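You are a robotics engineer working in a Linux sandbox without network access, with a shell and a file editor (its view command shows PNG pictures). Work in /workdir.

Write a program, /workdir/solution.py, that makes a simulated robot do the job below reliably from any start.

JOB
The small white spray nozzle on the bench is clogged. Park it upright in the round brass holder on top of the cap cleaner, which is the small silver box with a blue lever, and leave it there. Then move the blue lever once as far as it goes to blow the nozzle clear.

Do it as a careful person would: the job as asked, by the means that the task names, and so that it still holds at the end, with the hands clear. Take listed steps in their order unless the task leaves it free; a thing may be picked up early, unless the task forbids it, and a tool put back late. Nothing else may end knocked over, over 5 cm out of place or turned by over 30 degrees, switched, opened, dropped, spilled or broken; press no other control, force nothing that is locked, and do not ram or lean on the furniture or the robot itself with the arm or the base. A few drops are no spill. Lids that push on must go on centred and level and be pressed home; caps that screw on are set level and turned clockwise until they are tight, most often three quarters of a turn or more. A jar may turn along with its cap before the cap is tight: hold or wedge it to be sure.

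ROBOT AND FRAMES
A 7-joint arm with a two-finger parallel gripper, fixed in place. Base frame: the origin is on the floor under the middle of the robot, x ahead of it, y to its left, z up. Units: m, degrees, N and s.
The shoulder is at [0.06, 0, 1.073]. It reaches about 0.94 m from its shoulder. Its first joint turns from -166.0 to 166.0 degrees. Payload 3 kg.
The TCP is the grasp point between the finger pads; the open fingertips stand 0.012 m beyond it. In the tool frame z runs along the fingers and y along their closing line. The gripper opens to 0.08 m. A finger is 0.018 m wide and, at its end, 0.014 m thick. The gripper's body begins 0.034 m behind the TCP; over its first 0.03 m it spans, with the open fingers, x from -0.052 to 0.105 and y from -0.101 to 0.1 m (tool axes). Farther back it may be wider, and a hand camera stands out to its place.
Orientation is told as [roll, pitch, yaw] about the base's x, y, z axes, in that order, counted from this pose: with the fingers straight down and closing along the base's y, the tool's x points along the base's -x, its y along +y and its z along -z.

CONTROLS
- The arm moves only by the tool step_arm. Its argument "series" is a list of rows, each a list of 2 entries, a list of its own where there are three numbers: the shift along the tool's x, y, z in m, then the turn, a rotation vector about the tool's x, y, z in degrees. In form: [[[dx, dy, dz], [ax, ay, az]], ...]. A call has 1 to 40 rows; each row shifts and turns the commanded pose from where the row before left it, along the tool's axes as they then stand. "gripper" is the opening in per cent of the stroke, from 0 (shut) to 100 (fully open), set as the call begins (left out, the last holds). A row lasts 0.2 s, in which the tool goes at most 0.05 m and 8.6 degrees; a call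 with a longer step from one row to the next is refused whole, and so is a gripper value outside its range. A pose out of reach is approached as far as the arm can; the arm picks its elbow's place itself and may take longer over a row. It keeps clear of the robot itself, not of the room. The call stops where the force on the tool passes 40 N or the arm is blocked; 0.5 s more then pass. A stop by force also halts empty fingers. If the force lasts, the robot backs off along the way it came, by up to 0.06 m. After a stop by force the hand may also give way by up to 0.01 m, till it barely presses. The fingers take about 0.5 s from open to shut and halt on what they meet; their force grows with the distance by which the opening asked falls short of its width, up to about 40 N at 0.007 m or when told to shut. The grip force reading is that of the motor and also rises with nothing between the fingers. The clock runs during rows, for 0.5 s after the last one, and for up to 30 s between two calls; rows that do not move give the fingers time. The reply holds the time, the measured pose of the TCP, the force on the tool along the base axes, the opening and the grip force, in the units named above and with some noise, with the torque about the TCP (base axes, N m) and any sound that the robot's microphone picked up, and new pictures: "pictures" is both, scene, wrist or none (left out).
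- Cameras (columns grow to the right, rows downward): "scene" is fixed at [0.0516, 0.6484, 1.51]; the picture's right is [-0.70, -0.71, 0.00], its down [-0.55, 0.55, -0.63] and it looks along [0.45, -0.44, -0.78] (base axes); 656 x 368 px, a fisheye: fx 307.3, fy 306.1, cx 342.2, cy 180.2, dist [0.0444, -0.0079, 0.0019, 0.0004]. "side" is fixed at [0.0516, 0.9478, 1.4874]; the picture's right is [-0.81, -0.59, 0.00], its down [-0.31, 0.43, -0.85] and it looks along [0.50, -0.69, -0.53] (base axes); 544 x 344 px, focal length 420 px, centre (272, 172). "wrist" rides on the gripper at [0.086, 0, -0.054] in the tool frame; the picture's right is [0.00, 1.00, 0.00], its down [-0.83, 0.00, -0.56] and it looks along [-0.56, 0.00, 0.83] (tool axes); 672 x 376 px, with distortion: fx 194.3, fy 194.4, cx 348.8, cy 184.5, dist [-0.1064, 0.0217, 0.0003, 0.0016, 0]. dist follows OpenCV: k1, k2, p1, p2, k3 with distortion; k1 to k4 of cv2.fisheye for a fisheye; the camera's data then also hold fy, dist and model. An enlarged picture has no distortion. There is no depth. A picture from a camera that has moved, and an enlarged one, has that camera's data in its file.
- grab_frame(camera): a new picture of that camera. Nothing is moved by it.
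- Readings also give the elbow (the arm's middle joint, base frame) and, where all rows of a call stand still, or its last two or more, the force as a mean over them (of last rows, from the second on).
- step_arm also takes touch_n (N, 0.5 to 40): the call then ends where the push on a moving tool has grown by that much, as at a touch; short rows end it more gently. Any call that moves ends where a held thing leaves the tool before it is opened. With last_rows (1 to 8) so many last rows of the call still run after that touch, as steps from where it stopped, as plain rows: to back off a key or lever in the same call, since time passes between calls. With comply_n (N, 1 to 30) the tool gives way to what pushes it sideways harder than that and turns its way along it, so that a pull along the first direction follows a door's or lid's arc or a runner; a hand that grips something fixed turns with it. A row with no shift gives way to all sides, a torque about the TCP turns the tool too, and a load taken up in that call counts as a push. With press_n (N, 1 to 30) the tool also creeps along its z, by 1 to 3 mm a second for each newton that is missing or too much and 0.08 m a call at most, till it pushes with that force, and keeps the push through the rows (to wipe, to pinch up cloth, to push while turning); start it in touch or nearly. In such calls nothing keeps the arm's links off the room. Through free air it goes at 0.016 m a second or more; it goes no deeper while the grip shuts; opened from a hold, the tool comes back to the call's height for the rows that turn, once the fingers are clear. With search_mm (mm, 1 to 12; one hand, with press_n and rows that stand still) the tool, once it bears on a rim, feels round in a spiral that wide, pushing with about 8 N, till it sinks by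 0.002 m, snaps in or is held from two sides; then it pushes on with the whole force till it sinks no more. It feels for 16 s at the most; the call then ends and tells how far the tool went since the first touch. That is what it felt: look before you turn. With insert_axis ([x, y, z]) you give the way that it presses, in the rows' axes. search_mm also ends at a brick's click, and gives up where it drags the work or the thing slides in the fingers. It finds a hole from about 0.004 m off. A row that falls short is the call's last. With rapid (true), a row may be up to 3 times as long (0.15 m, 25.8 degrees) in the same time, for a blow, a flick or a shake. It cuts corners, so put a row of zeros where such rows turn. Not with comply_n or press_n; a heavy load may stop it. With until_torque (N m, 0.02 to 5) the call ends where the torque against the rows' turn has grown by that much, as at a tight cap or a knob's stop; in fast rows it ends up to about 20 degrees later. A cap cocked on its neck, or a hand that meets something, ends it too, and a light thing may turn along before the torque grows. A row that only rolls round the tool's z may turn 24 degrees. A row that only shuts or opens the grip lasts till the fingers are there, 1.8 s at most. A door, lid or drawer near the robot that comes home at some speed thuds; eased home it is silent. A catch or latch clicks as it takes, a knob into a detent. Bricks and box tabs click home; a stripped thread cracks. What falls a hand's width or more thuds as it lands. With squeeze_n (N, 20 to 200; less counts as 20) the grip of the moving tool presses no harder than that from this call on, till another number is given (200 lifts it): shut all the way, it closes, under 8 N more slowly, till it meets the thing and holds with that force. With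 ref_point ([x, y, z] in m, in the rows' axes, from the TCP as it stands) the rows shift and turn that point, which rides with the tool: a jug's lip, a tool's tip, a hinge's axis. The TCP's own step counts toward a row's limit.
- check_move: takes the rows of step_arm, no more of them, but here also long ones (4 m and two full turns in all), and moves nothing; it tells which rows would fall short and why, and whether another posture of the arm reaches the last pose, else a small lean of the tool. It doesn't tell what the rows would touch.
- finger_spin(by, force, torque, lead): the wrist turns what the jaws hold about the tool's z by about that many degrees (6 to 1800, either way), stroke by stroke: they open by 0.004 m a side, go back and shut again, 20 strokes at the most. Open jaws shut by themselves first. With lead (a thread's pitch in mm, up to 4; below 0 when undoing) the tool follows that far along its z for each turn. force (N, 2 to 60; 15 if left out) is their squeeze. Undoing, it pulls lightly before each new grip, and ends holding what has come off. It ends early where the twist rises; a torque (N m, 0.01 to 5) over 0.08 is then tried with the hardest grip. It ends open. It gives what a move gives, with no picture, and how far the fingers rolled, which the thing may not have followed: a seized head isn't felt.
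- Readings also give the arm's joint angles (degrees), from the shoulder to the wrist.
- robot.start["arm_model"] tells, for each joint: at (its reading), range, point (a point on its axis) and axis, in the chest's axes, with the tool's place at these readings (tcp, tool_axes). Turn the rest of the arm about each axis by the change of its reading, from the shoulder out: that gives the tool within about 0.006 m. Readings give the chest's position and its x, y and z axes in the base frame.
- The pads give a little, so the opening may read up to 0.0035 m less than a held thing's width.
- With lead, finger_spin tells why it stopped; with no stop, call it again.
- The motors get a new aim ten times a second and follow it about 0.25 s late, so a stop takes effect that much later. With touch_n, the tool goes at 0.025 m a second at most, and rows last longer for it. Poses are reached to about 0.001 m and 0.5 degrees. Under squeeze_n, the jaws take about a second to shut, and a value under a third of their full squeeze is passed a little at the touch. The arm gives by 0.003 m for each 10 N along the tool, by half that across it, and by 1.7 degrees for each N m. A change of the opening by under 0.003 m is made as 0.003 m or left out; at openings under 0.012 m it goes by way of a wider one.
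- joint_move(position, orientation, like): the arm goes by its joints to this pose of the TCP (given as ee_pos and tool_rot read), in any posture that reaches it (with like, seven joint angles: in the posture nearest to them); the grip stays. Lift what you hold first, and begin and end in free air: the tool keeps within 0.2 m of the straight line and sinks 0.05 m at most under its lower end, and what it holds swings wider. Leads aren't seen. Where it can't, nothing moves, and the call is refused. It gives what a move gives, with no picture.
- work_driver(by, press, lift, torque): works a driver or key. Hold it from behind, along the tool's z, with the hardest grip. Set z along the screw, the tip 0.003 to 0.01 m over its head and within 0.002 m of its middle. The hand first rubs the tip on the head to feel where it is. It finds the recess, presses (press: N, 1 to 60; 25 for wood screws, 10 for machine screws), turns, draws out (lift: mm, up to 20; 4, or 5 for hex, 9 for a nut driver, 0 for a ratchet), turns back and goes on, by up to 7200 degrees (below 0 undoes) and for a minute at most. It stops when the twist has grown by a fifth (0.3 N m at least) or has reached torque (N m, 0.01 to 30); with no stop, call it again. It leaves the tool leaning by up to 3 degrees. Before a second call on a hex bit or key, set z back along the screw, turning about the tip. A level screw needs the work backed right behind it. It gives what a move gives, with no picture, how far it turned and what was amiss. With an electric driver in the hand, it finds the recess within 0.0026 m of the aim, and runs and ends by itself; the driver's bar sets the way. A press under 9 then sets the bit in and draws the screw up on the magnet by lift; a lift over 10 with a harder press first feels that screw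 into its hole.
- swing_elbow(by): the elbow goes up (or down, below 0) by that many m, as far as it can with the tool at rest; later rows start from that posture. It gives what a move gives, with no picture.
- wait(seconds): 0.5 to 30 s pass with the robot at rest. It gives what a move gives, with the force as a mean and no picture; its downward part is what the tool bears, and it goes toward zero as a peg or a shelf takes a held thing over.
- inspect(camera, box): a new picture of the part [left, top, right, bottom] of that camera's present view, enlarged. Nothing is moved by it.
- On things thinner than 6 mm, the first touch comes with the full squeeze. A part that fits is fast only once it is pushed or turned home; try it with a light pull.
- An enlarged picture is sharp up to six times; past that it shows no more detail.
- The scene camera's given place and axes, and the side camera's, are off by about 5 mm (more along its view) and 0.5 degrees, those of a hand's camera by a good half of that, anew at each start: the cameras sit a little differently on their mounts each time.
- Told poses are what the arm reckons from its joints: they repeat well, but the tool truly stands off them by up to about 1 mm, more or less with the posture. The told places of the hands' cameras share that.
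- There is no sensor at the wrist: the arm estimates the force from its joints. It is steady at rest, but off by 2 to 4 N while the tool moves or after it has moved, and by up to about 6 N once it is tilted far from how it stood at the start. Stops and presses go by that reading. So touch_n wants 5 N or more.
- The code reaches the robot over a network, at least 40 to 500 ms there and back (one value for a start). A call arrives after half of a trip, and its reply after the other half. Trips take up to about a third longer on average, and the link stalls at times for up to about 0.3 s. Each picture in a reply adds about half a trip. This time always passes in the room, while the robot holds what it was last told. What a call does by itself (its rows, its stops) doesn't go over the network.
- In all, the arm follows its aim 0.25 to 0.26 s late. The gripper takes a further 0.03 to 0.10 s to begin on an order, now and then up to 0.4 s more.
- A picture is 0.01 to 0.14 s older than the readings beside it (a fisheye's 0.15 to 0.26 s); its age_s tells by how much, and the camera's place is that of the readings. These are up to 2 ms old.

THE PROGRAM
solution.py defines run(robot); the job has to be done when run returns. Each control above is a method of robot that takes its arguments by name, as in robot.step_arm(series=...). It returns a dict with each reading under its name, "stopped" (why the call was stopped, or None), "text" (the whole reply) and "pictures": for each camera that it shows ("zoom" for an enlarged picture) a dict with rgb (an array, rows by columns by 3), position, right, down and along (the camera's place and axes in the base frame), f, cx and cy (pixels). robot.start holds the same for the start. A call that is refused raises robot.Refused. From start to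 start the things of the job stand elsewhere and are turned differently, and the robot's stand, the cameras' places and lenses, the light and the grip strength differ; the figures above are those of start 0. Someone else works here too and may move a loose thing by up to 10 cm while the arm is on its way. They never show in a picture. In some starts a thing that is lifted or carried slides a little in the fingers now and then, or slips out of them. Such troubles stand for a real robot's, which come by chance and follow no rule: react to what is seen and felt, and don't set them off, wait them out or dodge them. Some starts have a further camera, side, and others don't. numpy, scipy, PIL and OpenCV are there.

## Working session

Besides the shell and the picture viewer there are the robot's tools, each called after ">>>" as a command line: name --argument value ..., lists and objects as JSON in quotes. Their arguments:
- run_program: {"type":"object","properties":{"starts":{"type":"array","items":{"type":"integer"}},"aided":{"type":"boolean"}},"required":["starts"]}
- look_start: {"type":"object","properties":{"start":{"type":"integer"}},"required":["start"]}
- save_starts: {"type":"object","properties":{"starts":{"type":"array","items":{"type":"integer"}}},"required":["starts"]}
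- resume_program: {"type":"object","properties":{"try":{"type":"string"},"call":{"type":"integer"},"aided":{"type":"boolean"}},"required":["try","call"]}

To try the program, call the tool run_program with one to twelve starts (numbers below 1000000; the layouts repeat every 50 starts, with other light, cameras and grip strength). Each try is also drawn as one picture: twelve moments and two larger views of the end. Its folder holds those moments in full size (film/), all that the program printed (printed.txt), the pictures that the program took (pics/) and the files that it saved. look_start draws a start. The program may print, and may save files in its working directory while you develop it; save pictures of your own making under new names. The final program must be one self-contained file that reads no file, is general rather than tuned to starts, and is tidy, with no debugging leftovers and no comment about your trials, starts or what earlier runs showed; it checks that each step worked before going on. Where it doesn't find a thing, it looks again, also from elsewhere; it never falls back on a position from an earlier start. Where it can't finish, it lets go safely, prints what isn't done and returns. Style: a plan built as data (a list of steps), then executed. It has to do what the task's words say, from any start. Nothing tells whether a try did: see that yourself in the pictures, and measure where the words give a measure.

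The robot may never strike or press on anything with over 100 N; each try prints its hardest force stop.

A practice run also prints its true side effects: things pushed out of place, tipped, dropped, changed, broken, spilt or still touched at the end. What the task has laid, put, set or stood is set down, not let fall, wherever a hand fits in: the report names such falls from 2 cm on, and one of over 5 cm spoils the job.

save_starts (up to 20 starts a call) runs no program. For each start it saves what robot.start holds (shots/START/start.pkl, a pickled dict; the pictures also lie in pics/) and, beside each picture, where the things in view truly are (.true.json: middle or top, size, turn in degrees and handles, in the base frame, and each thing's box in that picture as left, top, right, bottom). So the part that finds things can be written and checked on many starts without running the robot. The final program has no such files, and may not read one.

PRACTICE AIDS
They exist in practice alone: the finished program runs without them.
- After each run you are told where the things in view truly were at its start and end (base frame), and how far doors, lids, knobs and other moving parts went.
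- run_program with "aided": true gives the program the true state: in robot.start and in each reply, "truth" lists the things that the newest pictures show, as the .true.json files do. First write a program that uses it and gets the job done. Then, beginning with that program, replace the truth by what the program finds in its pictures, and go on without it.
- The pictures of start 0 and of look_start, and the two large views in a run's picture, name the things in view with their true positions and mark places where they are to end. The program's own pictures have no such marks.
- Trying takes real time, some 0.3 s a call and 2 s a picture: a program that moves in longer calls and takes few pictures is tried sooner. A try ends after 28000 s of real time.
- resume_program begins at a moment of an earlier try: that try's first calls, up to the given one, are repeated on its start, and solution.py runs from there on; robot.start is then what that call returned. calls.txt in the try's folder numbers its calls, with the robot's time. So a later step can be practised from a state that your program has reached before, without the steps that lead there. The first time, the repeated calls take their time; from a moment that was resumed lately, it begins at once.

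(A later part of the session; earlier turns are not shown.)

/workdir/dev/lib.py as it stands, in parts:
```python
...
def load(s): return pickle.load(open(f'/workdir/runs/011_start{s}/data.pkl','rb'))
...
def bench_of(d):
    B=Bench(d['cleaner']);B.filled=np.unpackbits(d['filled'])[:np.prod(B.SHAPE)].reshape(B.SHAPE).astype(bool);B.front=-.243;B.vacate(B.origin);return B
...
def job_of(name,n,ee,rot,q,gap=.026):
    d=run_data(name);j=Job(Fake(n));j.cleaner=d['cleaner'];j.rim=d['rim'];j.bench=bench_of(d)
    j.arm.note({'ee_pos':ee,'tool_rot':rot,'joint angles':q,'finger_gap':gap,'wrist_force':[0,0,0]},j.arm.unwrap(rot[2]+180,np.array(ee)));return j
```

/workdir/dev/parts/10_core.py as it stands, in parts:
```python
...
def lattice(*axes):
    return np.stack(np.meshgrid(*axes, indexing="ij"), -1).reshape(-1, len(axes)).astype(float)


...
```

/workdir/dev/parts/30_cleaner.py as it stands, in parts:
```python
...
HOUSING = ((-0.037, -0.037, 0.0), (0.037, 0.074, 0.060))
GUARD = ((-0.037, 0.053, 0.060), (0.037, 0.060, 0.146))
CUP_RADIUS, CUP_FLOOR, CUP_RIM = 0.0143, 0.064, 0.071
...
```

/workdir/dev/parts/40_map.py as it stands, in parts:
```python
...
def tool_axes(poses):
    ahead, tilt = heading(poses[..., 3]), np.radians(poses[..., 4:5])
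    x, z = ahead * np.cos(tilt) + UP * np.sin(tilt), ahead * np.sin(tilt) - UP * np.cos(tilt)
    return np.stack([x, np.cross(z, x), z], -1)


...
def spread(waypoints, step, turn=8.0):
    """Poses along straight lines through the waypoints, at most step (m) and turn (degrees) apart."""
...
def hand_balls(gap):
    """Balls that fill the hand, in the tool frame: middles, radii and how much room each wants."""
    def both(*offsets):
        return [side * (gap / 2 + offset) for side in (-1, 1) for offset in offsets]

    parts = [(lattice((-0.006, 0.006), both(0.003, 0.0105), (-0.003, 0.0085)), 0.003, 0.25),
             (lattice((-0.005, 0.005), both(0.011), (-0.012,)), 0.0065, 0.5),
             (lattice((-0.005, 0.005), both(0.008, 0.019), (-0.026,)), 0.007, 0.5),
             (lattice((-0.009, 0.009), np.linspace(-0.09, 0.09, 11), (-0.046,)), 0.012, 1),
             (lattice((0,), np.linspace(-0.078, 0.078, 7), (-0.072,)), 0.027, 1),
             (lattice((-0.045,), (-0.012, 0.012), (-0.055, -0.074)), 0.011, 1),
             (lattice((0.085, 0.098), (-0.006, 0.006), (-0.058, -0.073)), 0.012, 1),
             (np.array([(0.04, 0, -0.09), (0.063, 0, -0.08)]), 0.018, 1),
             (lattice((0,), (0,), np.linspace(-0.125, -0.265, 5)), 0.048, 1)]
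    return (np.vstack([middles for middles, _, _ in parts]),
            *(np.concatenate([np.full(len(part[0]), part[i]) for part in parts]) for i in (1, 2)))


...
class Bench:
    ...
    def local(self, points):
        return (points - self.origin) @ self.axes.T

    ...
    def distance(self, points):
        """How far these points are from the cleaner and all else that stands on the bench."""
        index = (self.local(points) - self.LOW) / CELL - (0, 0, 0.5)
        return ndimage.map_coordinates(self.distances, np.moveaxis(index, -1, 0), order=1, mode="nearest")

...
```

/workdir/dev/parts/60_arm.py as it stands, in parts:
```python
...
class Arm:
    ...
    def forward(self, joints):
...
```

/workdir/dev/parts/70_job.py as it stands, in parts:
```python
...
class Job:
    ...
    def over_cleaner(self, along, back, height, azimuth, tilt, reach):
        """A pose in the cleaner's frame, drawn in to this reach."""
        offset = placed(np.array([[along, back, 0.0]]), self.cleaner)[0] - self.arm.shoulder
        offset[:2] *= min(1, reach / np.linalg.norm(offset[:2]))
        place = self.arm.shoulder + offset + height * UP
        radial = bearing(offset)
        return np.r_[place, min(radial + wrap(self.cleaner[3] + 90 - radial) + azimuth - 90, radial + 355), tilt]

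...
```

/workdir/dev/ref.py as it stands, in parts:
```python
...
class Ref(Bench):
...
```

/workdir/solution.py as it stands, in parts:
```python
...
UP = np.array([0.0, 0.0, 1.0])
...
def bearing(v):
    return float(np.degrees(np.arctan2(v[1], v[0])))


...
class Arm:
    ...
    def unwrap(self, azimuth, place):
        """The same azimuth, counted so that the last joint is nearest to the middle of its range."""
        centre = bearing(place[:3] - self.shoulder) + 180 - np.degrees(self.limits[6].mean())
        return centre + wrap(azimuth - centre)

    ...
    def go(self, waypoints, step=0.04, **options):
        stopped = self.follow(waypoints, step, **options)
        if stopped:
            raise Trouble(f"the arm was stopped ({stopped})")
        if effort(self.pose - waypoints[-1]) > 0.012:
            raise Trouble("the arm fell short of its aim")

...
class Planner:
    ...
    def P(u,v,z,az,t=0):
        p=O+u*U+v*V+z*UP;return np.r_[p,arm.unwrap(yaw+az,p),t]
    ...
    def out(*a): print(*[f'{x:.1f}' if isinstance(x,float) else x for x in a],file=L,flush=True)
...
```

View /workdir/start0/pics/000_scene.png

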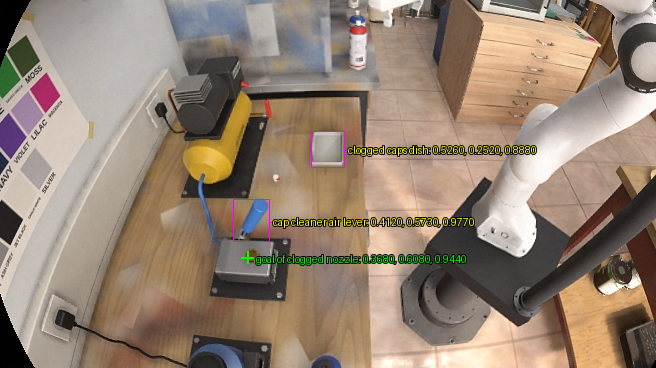

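```bash
cd /workdir; grep -rl "check_move" runs/*/calls.txt | head; grep -rhi "reach" runs/*/printed.txt | sort | uniq -c | sort -rn | head -20 | cut -c1-400; cat dev/kin.py | head -60
```

```text
import numpy as np, pickle, re, sys
from base import *
class Kin:
    def __init__(s,start):
        m=start['arm_model']; s.at=np.radians(m['at']); s.lim=np.radians(m['range'])
        C=np.array(start['chest position'])
        s.pt=np.array(m['point'])+C; s.ax=np.array(m['axis']); s.ax/=np.linalg.norm(s.ax,axis=1)[:,None]
        s.tcp=np.array(m['tcp'])+C; s.R=np.array(m['tool_axes']).T
    def fk(s,q):
        R=np.eye(3);t=np.zeros(3);P=[];A=[]
        Rs=Rot.from_rotvec(s.ax*(q-s.at)[:,None]).as_matrix()
        for i in range(7):
            P.append(R@s.pt[i]+t);A.append(R@s.ax[i])
            t=t+R@(s.pt[i]-Rs[i]@s.pt[i]);R=R@Rs[i]
        return R@s.tcp+t,R@s.R,np.array(P),np.array(A)
    def step(s,q,p,R,it=3):
        for _ in range(it):
            x,Rx,P,A=s.fk(q)
            J=np.vstack([np.cross(A,x-P).T,A.T]);e=np.r_[p-x,Rot.from_matrix(R@Rx.T).as_rotvec()]
            q=np.clip(q+J.T@np.linalg.solve(J@J.T+1e-4*np.eye(6),e),s.lim[:,0],s.lim[:,1])
        return q
if __name__=='__main__':
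  for run,st in (('005_start11',11),('006_start11',11),('006_start22',22)):
    k=Kin(pickle.load(open(f'../shots/{st}/start.pkl','rb')));q=k.at.copy()
    for l in open(f'../runs/{run}/printed.txt'):
        if not l.startswith('go'): continue
        g=re.findall(r'\[([^\]]*)\]',l);f=lambda s:np.array([float(x) for x in s.replace(',',' ').split()])
        p,R,qq=f(g[1]),rot_of(f(g[2])),np.radians(f(g[-1]))
        p0,R0_,_,_=k.fk(q);rv=Rot.from_matrix(R@R0_.T).as_rotvec()
        if np.linalg.norm(p-p0)>.03 or np.linalg.norm(rv)>.2:
            for t in np.linspace(0,1,30)[1:]: q=k.step(q,p0+t*(p-p0),Rot.from_rotvec(rv*t).as_matrix()@R0_)
            print(np.degrees(qq).round(),np.degrees(q-qq).round(),(k.fk(qq)[0]-p).round(4),k.fk(qq)[2][3].round(2))
        q=qq
    print()
```

```bash
cd /workdir; ls runs/013_start16; head -c 1500 runs/013_start16/calls.txt; echo; grep "call" runs/013_start16/log.txt | sed 's/F \[[^]]*\]//; s/gap [0-9.]*//' | cut -c1-190 | head -90
```

```text
calls.txt
data.pkl
film
film.png
log.txt
pics
printed.txt
solution.py
1 2.0 s step_arm
2 2.2 s grab_frame
3 5.3 s step_arm
4 5.5 s grab_frame
5 8.6 s step_arm
6 8.7 s grab_frame
7 15.6 s step_arm
8 15.7 s grab_frame
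9 15.9 s inspect
10 19.8 s step_arm
11 19.9 s grab_frame
12 23.1 s step_arm
13 23.2 s grab_frame
14 23.4 s inspect
15 26.6 s step_arm
16 26.7 s grab_frame
17 26.9 s inspect
18 30.1 s step_arm
19 30.2 s grab_frame
20 36.4 s step_arm
21 36.5 s grab_frame
22 38.6 s step_arm
23 38.8 s grab_frame
24 39.0 s inspect
25 41.1 s step_arm
26 41.4 s grab_frame
27 41.6 s inspect
28 43.7 s step_arm
29 43.9 s grab_frame
30 47.0 s step_arm
31 48.5 s step_arm
32 48.6 s grab_frame
33 48.8 s inspect
34 59.3 s step_arm
35 61.4 s step_arm
36 61.6 s inspect
37 63.9 s step_arm
38 64.1 s inspect
39 69.9 s step_arm
40 70.0 s inspect
41 75.4 s step_arm
42 75.6 s inspect
43 82.5 s step_arm
44 82.6 s inspect
45 85.7 s step_arm
46 85.8 s inspect
47 89.9 s step_arm
48 90.1 s inspect
49 96.3 s step_arm
50 96.5 s inspect
51 98.3 s step_arm
52 98.4 s inspect
53 105.0 s step_arm
54 105.2 s inspect
55 112.0 s step_arm
56 112.1 s inspect
57 116.5 s step_arm
58 116.7 s inspect
59 120.8 s step_arm
60 121.0 s inspect
61 128.3 s step_arm
62 128.4 s inspect
63 132.6 s step_arm
64 132.8 s inspect
65 138.8 s step_arm
66 139.0 s inspect
67 141.6 s step_arm
68 141.7 s inspect
69 147.5 s step_arm
70 147.7 s inspect
71 150.7 s step_arm
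72 153.8 s step_arm
73 153.9 s grab_frame
74 159.0 s step_arm
75 159.2 s inspect
76 164.8 s step_arm
77 164.9 s inspect
78 167.5 s step_arm
79 17
[   2.0]    call 1 7 {} [0.0638, 0.3943, 1.2843] [0.1, 0.1, 29.6]   [68.7, -29.0, 14.8, 114.9, 7.2, 93.1, 52.6] 
[   5.3]    call 3 12 {} [0.0633, 0.3941, 1.2842] [-0.1, 0.0, 89.2]   [80.8, -27.9, 6.4, 115.1, 2.9, 92.6, -2.7] 
[   8.6]    call 5 12 {} [0.0638, 0.3945, 1.2839] [0.0, 0.0, 149.4]   [92.3, -27.6, -2.1, 115.0, -1.0, 92.6, -59.0] 
[  15.6]    call 7 17 {} [0.2543, 0.3373, 1.2033] [-0.1, -0.2, 49.0]   [64.4, -30.9, -3.3, 129.6, -1.9, 81.2, 12.8] 
[  19.8]    call 10 12 {} [0.4901, 0.1179, 1.1976] [0.2, 0.1, 46.5]   [52.1, -24.5, -30.4, 121.4, -12.1, 80.5, -20.4] 
[  23.1]    call 12 12 {} [0.3302, 0.2694, 1.1985] [-0.1, 0.1, 46.4]   [59.8, -32.9, -11.4, 131.1, -6.3, 81.5, 4.7] 
[  26.6]    call 15 12 {} [0.1707, 0.4204, 1.1976] [-0.1, 0.0, 46.4]   [68.7, -22.8, 5.5, 123.5, 2.1, 79.2, 26.9] 
[  30.1]    call 18 12 {} [0.0116, 0.5724, 1.1989] [-0.1, 0.0, 46.4]   [75.0, 2.3, 20.3, 97.0, -0.8, 80.9, 49.1] 
[  36.4]    call 20 27 {} [0.1525, 0.6326, 1.1989] [-0.3, 19.9, -133.5]   [61.1, 4.6, 24.5, 99.5, -16.0, 61.3, -135.4] 
[  38.6]    call 22 7 {} [0.2804, 0.5076, 1.1984] [0.1, 20.1, -133.8]   [52.7, -12.9, 14.5, 119.6, -4.9, 54.2, -156.6] 
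[  41.1]    call 25 7 {} [0.4129, 0.3841, 1.1987] [0.0, 19.8, -137.4]   [46.4, -18.6, 1.4, 125.8, -1.7, 53.0, -174.0] 
[  43.7]    call 28 7 {} [0.5421, 0.2604, 1.199] [-0.3, 20.1, -156.8]   [36.8, -14.2, -7.3, 121.5, -4.6, 52.6, -171.7] 
[  47.0]    call 30 12 {} [0.3256, 0.4672, 1.1973] [0.0, 30.2, -175.5]   [42.3, -14.2, 23.2, 120.6, -24.1, 59.5, -108.8] 
[  48.5]    call 31 4 {} [0.3248, 0.4665, 1.1187] [-0.1, 30.2, -175.5]   [41.4, -11.5, 24.2, 128.9, -28.6, 50.0, -102.3] 
[  59.3]    call 34 7 {'gripper': 32.5} [0.3248, 0.4665, 1.1187] [0.0, 30.2, -175.5]   [41.4, -11.5, 24.2, 128.8, -28.6, 50.0, -102.3] 
[  61.4]    call 35 6 {} [0.3339, 0.4666, 1.013] [0.0, 34.8, -179.7]   [38.4, -1.2, 27.3, 133.4, -48.6, 43.0, -79.2] 
[  63.9]    call 37 6 {} [0.2461, 0.4648, 0.9566] [0.1, 35.0, -165.0]   [41.3, -1.9, 30.9, 143.2, -59.9, 32.9, -72.3] 
[  69.9]    call 39 24 {} [0.2688, 0.4589, 0.9654] [-0.2, -14.9, 45.0]   [26.8, -4.1, 39.5, 144.4, -7.1, 25.1, 27.6] 
[  75.4]    call 41 20 {} [0.3708, 0.5876, 0.9662] [0.0, 18.0, 149.9]   [36.4, 32.7, 36.4, 94.8, -40.2, 67.1, -62.0] 
[  82.5]    call 43 29 {} [0.3604, 0.594, 1.0097] [0.1, 0.2, -30.0]   [47.8, 24.5, 17.9, 95.4, -8.2, 61.4, 98.1] 
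[  85.7]    call 45 8 {} [0.2652, 0.567, 1.0078] [0.1, 34.9, 0.0]   [34.0, 25.7, 31.6, 98.6, 18.7, 75.6, 57.6] 
[  89.9]    call 47 15 {} [0.2108, 0.5462, 0.9637] [0.2, -14.7, 60.1]   [39.7, 7.7, 34.8, 132.4, -16.4, 27.9, 27.2] 
[  96.3]    call 49 24 {} [0.5969, 0.147, 1.0771] [0.0, -15.1, 15.1]   [15.9, -5.6, -0.6, 128.8, -0.2, 41.7, 0.4] 
[  98.3]    call 51 4 {} [0.5987, 0.1483, 1.0758] [0.0, -15.1, 15.1]   [15.9, -5.1, -0.5, 128.5, -0.2, 41.6, 0.4] 
[ 105.0]    call 53 25 {} [0.344, 0.661, 0.9664] [0.0, 18.1, -30.3]   [42.1, 38.7, 27.1, 83.9, 1.8, 59.2, 93.0] 
[ 112.0]    call 55 29 {} [0.3408, 0.6537, 0.9653] [0.1, -14.9, 135.1]   [25.4, 43.5, 49.3, 89.8, -21.3, 55.1, -59.3] 
[ 116.5]    call 57 14 {} [0.3346, 0.3945, 1.0062] [-0.3, 34.9, 164.8]   [9.0, -13.5, 53.9, 142.2, -34.8, 43.3, -76.8] 
[ 120.8]    call 59 16 {} [0.3599, 0.3244, 0.9975] [0.1, -14.9, 75.0]   [12.0, -20.6, 35.4, 152.0, 33.1, 36.1, -53.6] 
[ 128.3]    call 61 25 {} [-0.0089, 0.4881, 0.9557] [0.1, 35.1, -165.0]   [57.7, 5.0, 50.4, 134.6, -48.9, 56.3, -53.6] 
[ 132.6]    call 63 16 {} [0.0479, 0.4386, 0.9971] [-0.1, -15.0, 104.9]   [55.0, -22.5, 38.3, 153.7, 31.7, 33.1, -37.1] 
[ 138.8]    call 65 21 {} [0.0314, 0.4977, 0.9097] [0.1, 44.8, -144.8]   [51.7, 9.8, 50.4, 141.0, -82.4, 47.9, -46.8] 
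[ 141.6]    call 67 8 {} [0.0026, 0.4681, 0.9546] [0.0, 35.3, -134.9]   [52.7, -9.1, 47.9, 149.5, -56.1, 26.9, -74.8] 
[ 147.5]    call 69 24 {} [0.0211, 0.4765, 0.9614] [0.1, -14.9, 60.0]   [33.4, -14.2, 64.8, 148.2, 8.2, 26.3, 31.8] 
[ 150.7]    call 71 7 {'gripper': 100.0} [0.0211, 0.4765, 0.9615] [0.1, -14.9, 60.0]   [33.4, -14.2, 64.7, 148.2, 8.2, 26.3, 31.8] 
[ 153.8]    call 72 11 {} [0.0545, 0.5352, 1.1234] [0.0, 35.0, 59.9]   [41.6, 25.5, 53.8, 87.0, 0.2, 106.1, 37.9] 
[ 159.0]    call 74 19 {} [-0.0099, 0.4974, 0.9536] [0.2, 35.1, -179.9]   [38.2, 29.2, 76.0, 124.7, -60.0, 81.2, -34.8] 
[ 164.8]    call 76 23 {} [0.0203, 0.4761, 0.9617] [0.3, -14.9, 59.9]   [-21.1, 13.6, 115.3, 146.1, -39.3, 33.1, 65.7] 
[ 167.5]    call 78 7 {'gripper': 100.0} [0.0203, 0.4761, 0.9617] [0.3, -14.9, 59.9]   [-21.1, 13.6, 115.3, 146.1, -39.3, 33.1, 65.7] 
[ 170.8]    call 79 12 {} [0.0537, 0.5355, 1.1235] [-0.4, 34.9, 59.9]   [32.5, 34.5, 69.6, 86.6, -8.3, 107.0, 45.4] 
[ 176.0]    call 81 19 {} [-0.0101, 0.4972, 0.9533] [0.1, 34.9, -179.8]   [34.0, 45.1, 85.0, 123.7, -70.4, 93.6, -30.0] 
[ 181.6]    call 83 22 {} [0.0208, 0.4772, 0.9621] [0.0, -15.1, 59.8]   [-3.8, 32.8, 100.1, 143.1, -61.5, 47.8, 80.0] 
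[ 184.4]    call 85 7 {'gripper': 100.0} [0.0209, 0.4771, 0.9622] [0.0, -15.1, 59.8]   [-3.9, 32.8, 100.1, 143.1, -61.5, 47.8, 80.0] 
[ 187.5]    call 86 11 {} [0.054, 0.5353, 1.1238] [0.3, 34.8, 60.3]   [27.7, 45.9, 82.4, 86.4, -17.9, 108.9, 53.7] 
[ 190.3]    call 88 8 {} [0.0072, 0.4015, 1.1067] [-0.1, 0.3, 74.7]   [-15.1, 50.2, 126.2, 137.2, -38.7, 81.0, 56.4] 
[ 195.9]    call 90 19 {} [-0.01, 0.4972, 0.953] [-0.1, 35.1, -180.0]   [34.0, 46.7, 85.6, 123.6, -71.6, 95.1, -29.4] 
[ 201.4]    call 92 22 {} [0.0204, 0.4767, 0.9622] [0.2, -15.2, 59.9]   [-2.5, 37.5, 99.4, 142.8, -65.4, 51.4, 82.0] 
[ 204.1]    call 94 7 {'gripper': 100.0} [0.0203, 0.4767, 0.9622] [0.2, -15.1, 59.9]   [-2.5, 37.5, 99.4, 142.8, -65.4, 51.4, 82.0] 
[ 207.4]    call 95 12 {} [0.0539, 0.5357, 1.1228] [-0.1, 34.9, 60.4]   [27.8, 49.2, 84.9, 85.8, -20.7, 110.3, 55.8] 
[ 210.2]    call 97 8 {} [0.0314, 0.3986, 1.108] [0.0, 0.0, 89.8]   [-12.3, 59.0, 124.3, 137.2, -45.1, 87.1, 43.7] 
[ 213.8]    call 99 12 {} [-0.0635, 0.4719, 1.1051] [-0.5, 0.0, 15.2]   [-5.0, 27.4, 117.7, 125.1, -25.4, 70.9, 109.5] 
[ 216.9]    call 101 7 {'gripper': 32.5} [-0.0635, 0.4719, 1.1052] [-0.4, 0.0, 14.7]   [-5.1, 27.3, 117.8, 125.1, -25.4, 70.8, 109.9] 
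[ 220.6]    call 102 14 {} [0.1369, 0.4236, 0.9562] [0.4, 34.9, -14.5]   [-29.9, 45.7, 95.4, 148.2, -16.0, 42.6, 96.3] 
[ 224.0]    call 104 11 {} [0.0755, 0.4209, 0.9652] [0.0, -14.5, 29.9]   [-33.7, 25.1, 123.3, 151.4, -48.9, 46.9, 96.9] 
[ 232.1]    call 106 30 {} [0.0973, 0.4338, 0.9112] [0.2, 40.1, -149.9]   [-1.4, 44.6, 95.9, 152.5, -98.1, 75.5, -49.4] 
[ 233.7]    call 108 3 {} [0.0974, 0.4336, 0.9103] [0.2, 40.1, -149.9]   [-1.2, 44.6, 95.6, 152.5, -98.2, 75.5, -49.3] 
[ 234.9]    call 109 3 {} [0.0963, 0.4341, 0.9111] [0.2, 40.1, -149.9]   [-1.1, 44.6, 95.8, 152.4, -98.0, 75.6, -49.3] 
[ 236.2]    call 110 3 {} [0.0963, 0.4339, 0.9111] [-0.8, 40.0, -150.5]   [-1.6, 44.8, 96.0, 152.7, -98.6, 75.2, -48.9] 
[ 238.7]    call 111 9 {'touch_n': 7} [0.0972, 0.4335, 0.8986] [0.2, 40.1, -149.9]   [0.7, 44.1, 93.0, 152.4, -99.6, 74.8, -47.9] 
[ 240.9]    call 112 7 {'gripper': 0.0, 'squeeze_n': 30} [0.0971, 0.4335, 0.8985] [0.2, 40.1, -149.9]   [0.7, 44.1, 93.0, 152.4, -99.6, 74.8, -47.9] 
[ 242.8]    call 113 6 {} [0.0973, 0.4331, 0.9107] [0.2, 40.0, -149.9]   [-1.5, 44.2, 95.9, 152.6, -98.0, 75.2, -49.3] 
[ 248.0]    call 115 20 {} [0.3174, 0.4538, 0.9679] [0.0, 38.0, 178.6]   [-15.7, 34.4, 90.4, 134.7, -82.8, 71.1, -56.4] 
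[ 251.3]    call 116 13 {'touch_n': 9} [0.368, 0.4665, 0.9755] [-0.3, 40.3, -179.7]   [-14.7, 35.3, 85.6, 130.2, -87.4, 69.2, -61.1] 
[ 252.8]    call 118 3 {} [0.3682, 0.4665, 0.9725] [0.4, 40.1, -179.3]   [-13.9, 35.5, 84.9, 130.0, -87.3, 69.4, -61.2] 
[ 255.3]    call 119 13 {'touch_n': 6} [0.3679, 0.4665, 0.9647] [-0.4, 39.8, -179.7]   [-13.3, 35.9, 83.7, 130.3, -88.2, 68.5, -60.2] stopped in row 10: the force on the tool changed by as m
[ 257.6]    call 120 7 {'gripper': 32.5} [0.3679, 0.4665, 0.9647] [-0.4, 39.8, -179.8]   [-13.3, 35.9, 83.7, 130.3, -88.2, 68.5, -60.2] 
[ 259.6]    call 121 7 {} [0.3675, 0.4671, 0.9805] [0.2, 39.7, -179.8]   [-14.7, 34.8, 86.0, 129.6, -85.6, 69.4, -62.0] 
[ 261.2]    call 122 4 {} [0.3261, 0.4658, 1.0182] [-0.1, 35.3, -179.9]   [-20.8, 35.2, 97.4, 130.8, -77.2, 72.6, -64.9] 
[ 267.8]    call 124 28 {} [0.3444, 0.4735, 1.0268] [0.0, -15.0, -15.0]   [-40.1, -10.3, 100.9, 124.3, -5.8, 50.3, 79.8] 
[ 270.5]    call 126 7 {'gripper': 0.0} [0.3444, 0.4734, 1.0267] [-0.1, -14.9, -14.9]   [-40.1, -10.2, 100.9, 124.4, -5.8, 50.3, 79.8] 
[ 273.5]    call 127 11 {} [0.4226, 0.4416, 1.0726] [-0.1, -0.1, 44.3]   [-25.0, 21.9, 83.0, 112.4, -23.9, 66.6, 23.1] 
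[ 276.1]    call 128 10 {} [0.4215, 0.4411, 1.0431] [-0.1, -0.1, 44.3]   [-22.5, 23.0, 79.6, 115.1, -25.7, 63.0, 24.3] 
[ 277.4]    call 129 3 {} [0.4224, 0.4414, 1.0426] [0.3, 0.2, 44.3]   [-22.1, 23.5, 79.3, 114.7, -25.6, 63.2, 24.1] 
[ 282.1]    call 130 20 {'touch_n': 25} [0.3792, 0.3986, 1.0066] [0.0, -0.1, 44.2]   [-41.7, 21.1, 96.0, 129.9, -26.0, 55.2, 26.0] 
[ 285.2]    call 131 23 {'touch_n': 12} [0.3715, 0.3928, 0.9942] [0.0, -0.4, 44.9]   [-43.1, 21.4, 97.0, 132.5, -27.0, 53.0, 26.4] stopped in row 13: the force on the tool changed by as much
[ 287.5]    call 132 8 {} [0.3714, 0.3928, 0.9934] [0.1, 0.6, 44.4]   [-41.9, 21.1, 95.8, 131.9, -26.2, 53.9, 26.3] 
[ 294.8]    call 134 25 {} [0.4234, 0.4401, 1.0406] [0.0, -0.1, 43.9]   [-22.2, 23.2, 79.0, 115.1, -25.8, 62.7, 24.5] 
[ 296.4]    call 135 5 {} [0.4234, 0.4405, 1.0807] [-0.1, -0.1, 43.8]   [-25.7, 20.6, 83.3, 111.8, -22.4, 67.2, 22.4] 
[ 298.4]    call 136 6 {} [0.3817, 0.4814, 1.0273] [-0.1, 18.0, 45.3]   [2.1, 35.2, 65.8, 97.0, -24.9, 86.2, 28.8] 
[ 302.2]    call 138 14 {} [0.3447, 0.4734, 1.0259] [0.1, -15.1, -15.1]   [-7.2, 7.0, 71.3, 123.4, -26.7, 54.3, 94.6] 
```

```bash
cd /workdir/dev; tail -25 ../runs/013_start16/log.txt | cut -c1-220; cat > t_k.py <<'E'
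from lib import *
j=job_of('013_start16',16,[0.3447, 0.4734, 1.0259],[0.1, -15.1, -15.1],[-7.2, 7.0, 71.3, 123.4, -26.7, 54.3, 94.6],0)
a=j.arm;goal=j.over_cleaner(0,-.17,.3,270,0,.6);print(a.pose,goal)
q=a.joints
for pose in spread([a.pose,goal],.04):
    axes=tool_axes(pose)
    for _ in range(2):
        tcp,now,piv,ax=a.forward(q);miss=np.r_[pose[:3]-tcp,Rotation.from_matrix(axes@now.T).as_rotvec()]
        J=np.vstack([np.cross(ax,tcp-piv).T,ax.T]);q=q+J.T@np.linalg.solve(J@J.T+1e-4*np.eye(6),miss)
    print(np.degrees(q).round(),miss.round(4))
E
python3 t_k.py
```

```text
[ 302.2] !  clear_hand there is no free way
[ 302.2] > let_go
[ 302.2] > clear_hand
[ 302.2] !  way there is no free way
[ 302.2] !  clear_hand there is no free way
[ 302.2] > let_go
[ 302.2] > clear_hand
[ 302.2] !  way there is no free way
[ 302.2] !  clear_hand there is no free way
[ 302.2] > let_go
[ 302.2] > clear_hand
[ 302.2] !  way there is no free way
[ 302.2] !  clear_hand there is no free way
[ 302.2] > let_go
[ 302.2] > clear_hand
[ 302.2] !  way there is no free way
[ 302.2] !  clear_hand there is no free way
[ 302.2] > let_go
[ 302.2] > clear_hand
[ 302.2] !  way there is no free way
[ 302.2] !  clear_hand there is no free way
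[ 302.2] > let_go
[ 302.2] > clear_hand
[ 302.2] !  way there is no free way
[ 302.2] !  clear_hand there is no free way
[  0.3447   0.4734   1.0259 164.9261 -15.1   ] [  0.2465   0.3479   1.1793 224.3581   0.    ]
[ -7.   7.  71. 123. -27.  54.  95.] [0. 0. 0. 0. 0. 0.]
[-10. -12.  71. 128.  -0.  50.  68.] [-0.0063  0.0005  0.0184  0.0156  0.0173  0.0112]
[ -2. -17.  61. 131.   7.  52.  55.] [ 0.0017 -0.0026 -0.0073 -0.03   -0.0012 -0.0057]
[  5. -22.  53. 132.  12.  56.  44.] [ 0.0021 -0.0018 -0.0036 -0.0207 -0.0025 -0.0067]
[ 10. -26.  47. 133.  16.  60.  33.] [ 0.0018 -0.001  -0.0014 -0.0131 -0.0036 -0.0056]
[ 14. -29.  42. 134.  18.  65.  24.] [ 0.0015 -0.0004 -0.0006 -0.009  -0.0034 -0.0043]
[ 17. -32.  38. 133.  18.  70.  16.] [ 0.0011  0.0001 -0.0002 -0.0063 -0.003  -0.003 ]
[ 20. -34.  34. 133.  18.  75.   8.] [ 0.0007  0.0004 -0.0001 -0.0043 -0.0026 -0.0017]
[ 23. -36.  31. 132.  18.  81.   1.] [ 0.0004  0.0007  0.     -0.0029 -0.0023 -0.0006]
```

```bash
cd /workdir; ls runs/014_start21 runs/015_start21 runs/015_start21/pics | head -60; ls runs/013_start1/film; grep -E "^.{9}(!|=  (choose_grasp|examine|white_things|check_place))|stopped" runs/013_start1/log.txt | cut -c1-250 | head -60
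```

```text
runs/014_start21:
calls.txt
film
film.png
log.txt
pics
printed.txt
solution.py

runs/015_start21:
calls.txt
film
film.png
log.txt
pics
printed.txt
solution.py

runs/015_start21/pics:
000_scene.json
000_scene.png
000_side.json
000_side.png
000_wrist.json
000_wrist.png
00_0s.png
01_22s.png
02_34s.png
03_64s.png
04_88s.png
05_100s.png
06_125s.png
07_148s.png
08_175s.png
09_216s.png
10_242s.png
11_284s.png
[  44.9] =  white_things [([86, 43, 11], 0.45), ([-64, -56, 11], 0.4), ([-175, -35, 11], 0.32), ([215, -176, 11], 0.29), ([-64, 92, 11], 0.26), ([-178, 112, 11], 0.23)] cpu 1.3
[  64.1] =  examine ([86.0, 43.1, 11.0], ([85.0, 42.8, 7.0], [-0.0, 0.0, 1.0])) cpu 1.0
[  64.1] =  choose_grasp (([85.0, 42.8, 19.0], 340, -25), 1, 1.8) cpu 0.1
[  72.1]    call 42 17 {'touch_n': 9} [0.3895, 0.5046, 0.9131] [0.3, -24.9, 115.3] F [0.8, -1.6, 0.4] gap 0.0258 [41.5, 18.7, 13.0, 122.5, 35.0, 32.2, -90.8] stopped in row 17: the force on the tool changed by as much as was asked; the commanded pose
[  74.1] !  take the arm was stopped (stopped in row 17: the force on the tool changed by as much as was asked; the commanded pose now lies on the row's line, as far along as the tool got)
[  74.1] !  present_nozzle the arm was stopped (stopped in row 17: the force on the tool changed by as much as was asked; the commanded pose now lies on the row's line, as far along as the tool got)
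[  87.5] =  examine ([85.0, 42.8, 7.0], ([84.9, 43.1, 6.9], [-0.0, 0.0, 1.0])) cpu 1.0
[  87.5] =  choose_grasp (([84.9, 43.1, 18.9], 195, 25), 0, 1.2) cpu 0.1
[  95.4]    call 50 11 {'touch_n': 9} [0.3887, 0.5053, 0.9323] [0.2, 21.1, -28.7] F [3.3, -2.1, 0.3] gap 0.0258 [20.2, 24.6, 34.4, 112.7, 9.5, 50.0, 74.9] stopped in row 7: the force on the tool changed by as much as was asked; the commanded pose now
[  97.2] !  take the arm was stopped (stopped in row 7: the force on the tool changed by as much as was asked; the commanded pose now lies on the row's line, as far along as the tool got)
[  97.2] !  pick_up the arm was stopped (stopped in row 7: the force on the tool changed by as much as was asked; the commanded pose now lies on the row's line, as far along as the tool got)
[ 106.2] =  examine ([84.9, 43.1, 6.9], ([84.8, 42.7, 7.1], [0.0, 0.0, 1.0])) cpu 1.1
[ 106.2] =  choose_grasp (([87.5, 41.5, 19.1], 335, -25), 1, 3.0) cpu 0.2
[ 106.2] !  way there is no free way
[ 106.2] !  take there is no free way
[ 106.2] !  present_nozzle there is no free way
[ 114.0] =  examine ([84.8, 42.7, 7.1], ([84.8, 42.7, 6.8], [0.0, 0.0, 1.0])) cpu 1.0
[ 114.0] =  choose_grasp (([84.8, 42.7, 18.8], 195, 25), 0, 1.2) cpu 0.2
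[ 124.7] !  check_place the nozzle is no longer where it was
[ 124.7] !  take the nozzle is no longer where it was
[ 124.7] !  pick_up the nozzle is no longer where it was
[ 126.2]    call 63 24 {'touch_n': 9} [0.3875, 0.506, 0.9125] [0.2, 24.5, -30.3] F [2.2, -3.1, -2.6] gap 0.0258 [18.4, 27.5, 35.7, 113.2, 11.6, 47.9, 73.6] stopped in row 2: the force on the tool changed by as much as was asked; the commanded pose no
[ 128.2] !  examine the arm was stopped (stopped in row 2: the force on the tool changed by as much as was asked; the commanded pose now lies on the row's line, as far along as the tool got)
[ 128.2] !  find_nozzle the arm was stopped (stopped in row 2: the force on the tool changed by as much as was asked; the commanded pose now lies on the row's line, as far along as the tool got)
[ 139.8] =  examine ([84.8, 42.7, 6.8], ([84.9, 42.8, 7.0], [0.0, 0.0, 1.0])) cpu 0.9
[ 139.8] =  choose_grasp (([84.9, 42.8, 19.0], 195, 25), 0, 1.3) cpu 0.1
[ 151.2] !  check_place the nozzle is no longer where it was
[ 151.2] !  take the nozzle is no longer where it was
[ 151.2] !  pick_up the nozzle is no longer where it was
[ 152.7]    call 73 13 {'touch_n': 9} [0.3871, 0.506, 0.912] [-0.4, 25.1, -30.8] F [1.6, -1.7, -1.3] gap 0.0256 [11.4, 30.6, 43.2, 113.0, 6.0, 47.9, 77.8] stopped in row 2: the force on the tool changed by as much as was asked; the commanded pose now
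[ 154.7] !  examine the arm was stopped (stopped in row 2: the force on the tool changed by as much as was asked; the commanded pose now lies on the row's line, as far along as the tool got)
[ 154.7] !  find_nozzle the arm was stopped (stopped in row 2: the force on the tool changed by as much as was asked; the commanded pose now lies on the row's line, as far along as the tool got)
[ 166.0] =  examine ([84.9, 42.8, 7.0], ([85.0, 42.9, 7.2], [0.0, 0.0, 1.0])) cpu 1.1
[ 166.0] =  choose_grasp (([85.0, 42.9, 19.2], 195, 25), 0, 1.3) cpu 0.2
[ 178.8]    call 81 20 {'touch_n': 9} [0.391, 0.5095, 0.9386] [0.3, 22.3, -24.0] F [1.0, -0.6, 0.9] gap 0.0258 [6.7, 31.9, 49.9, 109.8, -2.5, 53.4, 78.6] stopped in row 15: the force on the tool changed by as much as was asked; the commanded pose now
[ 180.6] !  take the arm was stopped (stopped in row 15: the force on the tool changed by as much as was asked; the commanded pose now lies on the row's line, as far along as the tool got)
[ 180.6] !  pick_up the arm was stopped (stopped in row 15: the force on the tool changed by as much as was asked; the commanded pose now lies on the row's line, as far along as the tool got)
[ 189.5] =  examine ([85.0, 42.9, 7.2], ([84.6, 42.7, 6.5], [0.0, 0.0, 1.0])) cpu 1.1
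[ 189.5] =  choose_grasp (([81.7, 42.1, 17.8], 190, 10), 1, 0.2) cpu 0.2
[ 201.7] !  check_place the nozzle is no longer where it was
[ 201.7] !  take the nozzle is no longer where it was
[ 201.7] !  present_nozzle the nozzle is no longer where it was
[ 215.9] =  examine ([84.6, 42.7, 6.5], ([84.7, 42.7, 6.9], [0.0, 0.0, 1.0])) cpu 1.0
[ 215.9] =  choose_grasp (([81.8, 42.1, 18.2], 190, 10), 1, 0.3) cpu 0.2
[ 228.5] !  check_place the nozzle is no longer where it was
[ 228.5] !  take the nozzle is no longer where it was
[ 228.5] !  present_nozzle the nozzle is no longer where it was
[ 241.8] =  examine ([84.7, 42.7, 6.9], ([84.7, 42.7, 6.9], [0.0, 0.0, 1.0])) cpu 1.0
[ 241.8] =  choose_grasp (([81.7, 42.2, 18.3], 190, 10), 1, 0.3) cpu 0.2
[ 255.9]    call 104 23 {'touch_n': 9} [0.3849, 0.509, 0.9108] [0.1, 10.0, -34.9] F [1.0, -2.0, 0.1] gap 0.0258 [6.1, 33.1, 52.4, 114.7, -22.1, 46.0, 104.3] stopped in row 23: the force on the tool changed by as much as was asked; the commanded pose 
[ 257.9] !  take the arm was stopped (stopped in row 23: the force on the tool changed by as much as was asked; the commanded pose now lies on the row's line, as far along as the tool got)
[ 257.9] !  present_nozzle the arm was stopped (stopped in row 23: the force on the tool changed by as much as was asked; the commanded pose now lies on the row's line, as far along as the tool got)
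[ 270.7] =  examine ([84.7, 42.7, 6.9], ([84.6, 42.6, 6.8], [0.0, 0.0, 1.0])) cpu 0.7
[ 270.7] =  choose_grasp (([87.6, 42.8, 18.9], 5, -25), 1, -1.9) cpu 0.2
[ 276.6]    call 112 13 {'touch_n': 9} [0.3921, 0.5157, 0.9423] [0.1, -24.3, 138.8] F [0.6, -2.3, 0.6] gap 0.0258 [-15.7, 65.2, 80.8, 110.9, -48.0, 58.7, -57.5] stopped in row 5: the force on the tool changed by as much as was asked; the commanded po
[ 278.8] !  take the arm was stopped (stopped in row 5: the force on the tool changed by as much as was asked; the commanded pose now lies on the row's line, as far along as the tool got)
[ 278.8] !  present_nozzle the arm was stopped (stopped in row 5: the force on the tool changed by as much as was asked; the commanded pose now lies on the row's line, as far along as the tool got)
```

View /workdir/runs/013_start1/film.png

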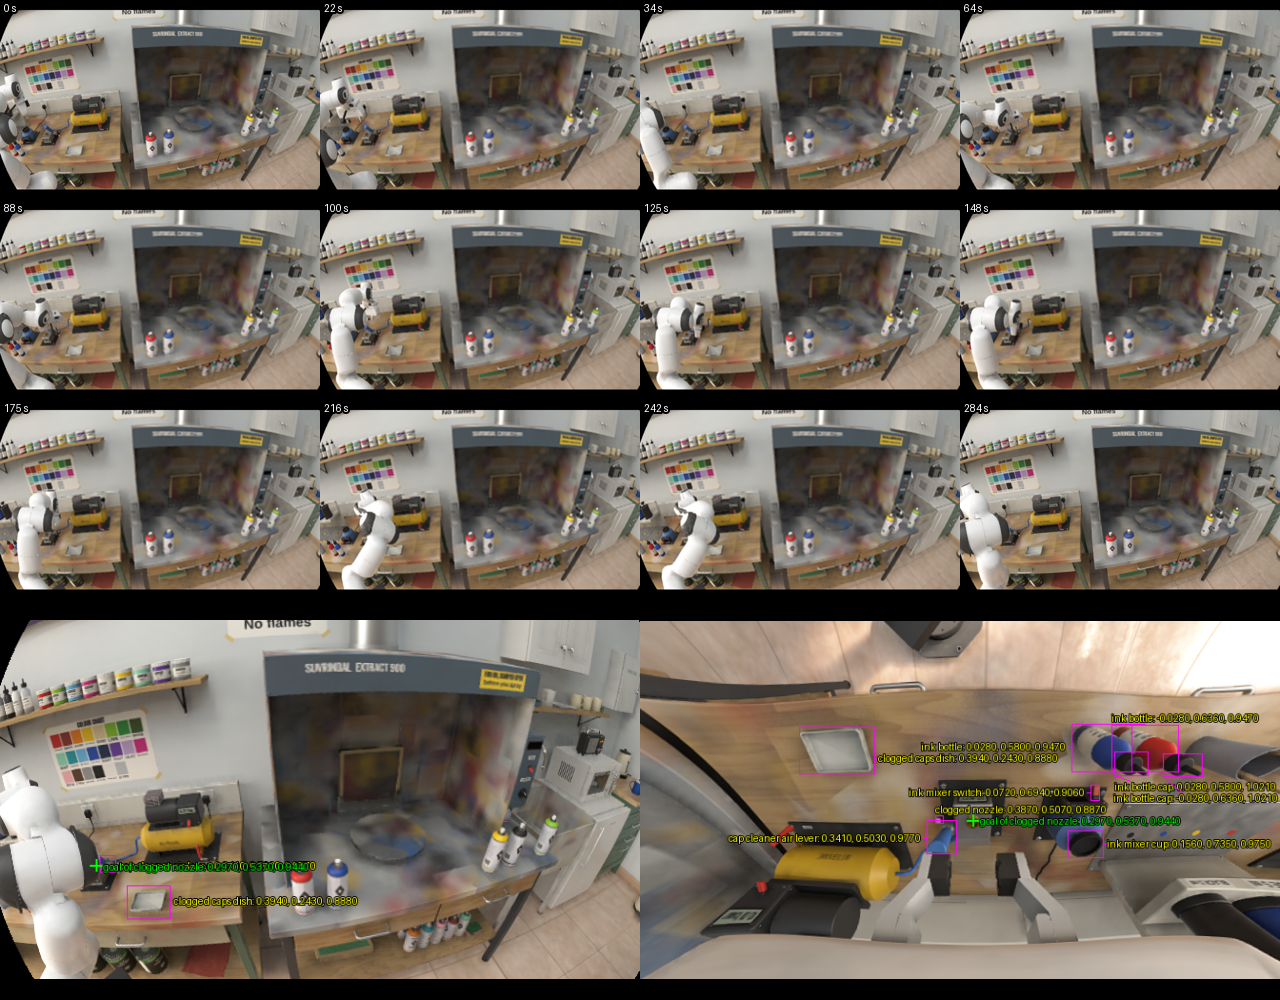

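```bash
cd /workdir/dev; cp -r parts parts_v1; python3 - <<'E'
import re
p='parts/30_cleaner.py';s=open(p).read()
s=s.replace("GUARD = ((-0.037, 0.053, 0.060), (0.037, 0.060, 0.146))","GUARD = ((-0.039, 0.055, 0.060), (0.039, 0.060, 0.150))")
open(p,'w').write(s)
p='parts/40_map.py';s=open(p).read()
a=s.index("             (lattice((-0.009, 0.009), np.linspace(-0.09");b=s.index("             (lattice((0,), (0,), np.linspace(-0.125")
s=s[:a]+'''             (lattice((-0.007, 0.007), np.linspace(-0.091, 0.091, 12), (-0.046,)), 0.012, 1),
             (lattice((0,), np.linspace(-0.08, 0.08, 9), (-0.064, -0.086)), 0.022, 1),
             (lattice((-0.04,), (-0.021, 0, 0.021), (-0.057, -0.078)), 0.012, 1),
             (np.array([(x, y, z) for x, z in ((0.094, -0.06), (0.082, -0.068), (0.1, -0.073)) for y in (-0.01, 0.01)]), 0.009, 1),
             (np.array([(0.038, 0, -0.098), (0.065, 0, -0.089)]), 0.016, 1),
'''+s[b:]
open(p,'w').write(s)
E
cat > t_touch.py <<'E'
from ref import *
import re
def touches(run):
    d=pickle.load(open(f'/workdir/runs/{run}/data.pkl','rb'));R=Ref(d['cleaner']);B=bench_of(d);tag=''
    for l in open(f'/workdir/runs/{run}/log.txt'):
        if '] > ' in l: tag=l.split('> ')[1].strip()
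        if ' call ' in l and 'stopped' in l and tag not in('work_lever',):
            g=re.findall(r'\[([^\]]*)\]',l);f=lambda s:np.array([float(x) for x in s.split(',')])
            ee,rot=f(g[1]),f(g[2]);gap=float(re.search(r'gap ([\d.]+)',l)[1])
            ax=Rotation.from_euler('xyz',rot,degrees=True).as_matrix()@np.diag([-1,1,-1])
            m,r,w=hand_balls(gap);P=ee+m@ax.T;q=R.distance(P)-r;k=q.argmin();b=B.distance(P)-r;kb=b.argmin()
            print(run,g[0],tag,(R.local(ee)*1e3).round(),round(rot[2]+180-R.yaw)%360,round(rot[1]),'ref',round(q[k]*1e3,1),(m[k]*1e3).round(),'at',(R.local(P[k])*1e3).round(),'map',round(b[kb]*1e3,1),(m[kb]*1e3).round(),'F',g[3])
for r in sys.argv[1:]: touches(r)
E
python3 t_touch.py 013_start{1,7,16,18,28,29} | cut -c5-200
```

```text
start1   72.1 take [88. 43. 32.] 341 -25 ref -2.4 [-40.  21. -57.] at [ 70.  27. 101.] map -2.3 [-40.  21. -57.] F 0.8, -1.6, 0.4
start1   95.4 take [87. 43. 52.] 197 21 ref 3.6 [ 6. 16.  8.] at [74. 56. 46.] map 3.8 [ 6. 16.  8.] F 3.3, -2.1, 0.3
start1  126.2 examine [86. 43. 32.] 195 24 ref 4.5 [ 6. 16.  8.] at [73. 56. 27.] map 3.7 [   0.    0. -265.] F 2.2, -3.1, -2.6
start1  152.7 examine [86. 42. 31.] 195 25 ref 4.4 [ 6. 16.  8.] at [73. 55. 26.] map 1.4 [   0.    0. -265.] F 1.6, -1.7, -1.3
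start1  178.8 take [86. 48. 58.] 201 22 ref 5.7 [ 6. 16.  8.] at [72. 59. 52.] map 6.0 [ 6. 16.  8.] F 1.0, -0.6, 0.9
start1  255.9 take [82. 43. 30.] 191 10 ref 3.6 [ 6. 16. -3.] at [74. 57. 34.] map 4.1 [ 6. 16. -3.] F 1.0, -2.0, 0.1
start1  276.6 take [82. 53. 62.] 4 -24 ref 3.7 [-6. 16.  8.] at [74. 36. 56.] map 4.0 [-6. 16.  8.] F 0.6, -2.3, 0.6
start7  119.4 lower_and_release [ -90. -150.   20.] 245 18 ref 38.8 [  7.  91. -46.] at [-169. -104.   66.] map 39.0 [  7.  91. -46.] F 0.3, -0.7, -0.2
start7  160.0 lower_and_release [ 1.  1. 85.] 46 35 ref 0.6 [-6. 10.  8.] at [ 8. -6. 75.] map 0.6 [-6. 10.  8.] F -1.6, 0.7, 4.3
start16  255.3 lower_and_release [ 0. -0. 85.] 46 40 ref 1.0 [-6. 10.  8.] at [ 8. -7. 75.] map 1.0 [-6. 10.  8.] F 0.9, -0.7, 0.0
start18   79.2 check_place [-215.  -84.   24.] 51 10 ref -12.9 [-40.  21. -78.] at [-232. -139.   94.] map -8.8 [-40.  21. -78.] F -0.4, -1.2, 1.9
start18  108.3 check_place [-215.  -84.   23.] 56 0 ref -6.2 [-40.  21. -78.] at [-219. -129.  101.] map -1.2 [-40.  21. -78.] F -2.3, 0.4, 1.7
start18  140.9 check_place [-214.  -86.   22.] 300 10 ref -6.7 [  7.  91. -46.] at [-293. -131.   69.] map -5.3 [-40. -21. -78.] F -0.7, 1.8, 0.3
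start18  172.8 check_place [-217.  -88.   27.] 240 10 ref -10.0 [ 82. -10. -68.] at [-243. -152.  108.] map -4.7 [-40.  21. -78.] F -1.3, 0.6, 1.4
start18  204.4 check_place [-217.  -86.   27.] 61 -10 ref 1.1 [-40.  21. -57.] at [-213. -123.   90.] map -1.7 [ 82. -10. -68.] F 0.8, 1.6, 0.1
start18  236.6 check_place [-216.  -83.   23.] 51 9 ref -12.5 [-40.  21. -78.] at [-231. -138.   93.] map -9.2 [-40.  21. -78.] F -0.4, 0.5, 1.2
start18  271.1 check_place [-214.  -86.   22.] 301 9 ref -8.3 [  7.  91. -46.] at [-293. -132.   69.] map -4.2 [-40. -21. -78.] F -0.8, 0.4, -0.1
start18  302.2 check_place [-217.  -87.   23.] 240 0 ref -8.3 [ 65.   0. -89.] at [-248. -144.  112.] map -3.4 [100.  10. -73.] F -1.0, 0.1, 0.2
start18  335.3 check_place [-211.  -84.   27.] 176 45 ref -6.9 [  7. -74. -46.] at [-190. -161.   64.] map -7.9 [  7. -74. -46.] F -0.8, -0.5, -2.2
start18  454.1 check_place [-212.  -80.   26.] 51 10 ref -9.8 [-40.  21. -78.] at [-230. -135.   96.] map -5.4 [-40.  21. -78.] F 0.5, -0.1, 2.0
start18  506.8 lower_and_release [ -89. -150.   18.] 226 0 ref 42.0 [100.  10. -73.] at [-166. -214.   91.] map 42.1 [ 82.  10. -68.] F 0.0, 0.7, 0.4
start18  541.2 lower_and_release [-0.  0. 85.] 46 35 ref 0.5 [ -6. -10.   8.] at [-7.  7. 75.] map 0.5 [-6. 10.  8.] F 1.3, -0.6, 3.1
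start28  156.5 lower_and_release [ 10. 190.  18.] 121 10 ref 40.9 [-40.  21. -57.] at [ 53. 158.  68.] map 47.0 [-40.   0. -57.] F 0.3, 2.4, 2.5
start29   71.9 take [-287.  -78.   38.] 106 1 ref 0.5 [ 6. 24.  8.] at [-266.  -66.   30.] map 3.6 [ 6. 24.  8.] F -0.7, -1.6, 1.4
start29   94.0 take [-288.  -79.   37.] 105 0 ref 0.1 [-40. -21. -57.] at [-298. -123.   94.] map 4.8 [ 6. 24.  8.] F -0.7, -1.3, 2.6
start29  126.1 check_place [-290.  -79.   22.] 236 9 ref -7.5 [ 82. -10. -68.] at [-320. -143.  102.] map -2.0 [  7. -91. -46.] F -0.8, 0.4, 0.3
start29  158.2 take [-291.  -81.   37.] 291 0 ref -6.8 [100. -10. -73.] at [-245. -170.  111.] map -2.5 [ 82.  10. -68.] F -1.9, -0.8, 2.4
start29  192.8 take [-288.  -78.   38.] 105 0 ref 0.5 [-40. -21. -57.] at [-298. -123.   95.] map 4.6 [ 6. 24.  8.] F -0.7, -1.2, 2.2
start29  244.9 lower_and_release [ -89. -149.   22.] 226 10 ref 43.7 [100.  10. -73.] at [-156. -204.  112.] map 40.3 [ 94.  10. -60.] F -1.3, -0.7, 1.4
start29  284.1 lower_and_release [ 1. -1. 85.] 46 35 ref 0.6 [ -6. -10.   8.] at [-7.  6. 75.] map 0.6 [ -6. -10.   8.] F -3.2, 0.0, -1.3
```

```bash
cd /workdir/dev; cat parts/[0-8]*.py > ../solution.py; cat >> ../solution.py <<'E'

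import pickle
def run(robot):
    job=Job(robot);arm=job.arm;out=[]
    cam=robot.start["pictures"]["side"];P=np.array(cam["position"]);print(P)
    place=np.array([0.30,0.52,1.22]);to=bearing(P-place)
    for az,tilt in((0,0),(0,35),(90,0),(180,0),(180,-25),(180,30)):
        pose=np.r_[place,arm.unwrap(to+az,place),tilt]
        arm.go([pose]);robot.wait(seconds=1)
        for name in("side","scene"):
            c=robot.start["pictures"][name];d=place+0.06*UP-c["position"];d=np.array([c["right"],c["down"],c["along"]])@d
            u,v=c["cx"]+c["f"]*d[0]/d[2],c["cy"]+c["f"]*d[1]/d[2];h=0.13*c["f"]/d[2]
            box=[int(max(u-1.3*h,0)),int(max(v-h,0)),int(min(u+1.3*h,540)),int(min(v+h,340))]
            out.append((name,arm.pose.copy(),arm.axes.copy(),robot.inspect(camera=name,box=box)["pictures"]["zoom"]))
    pickle.dump(out,open("data.pkl","wb"))
E
```

```text
(no output)
```

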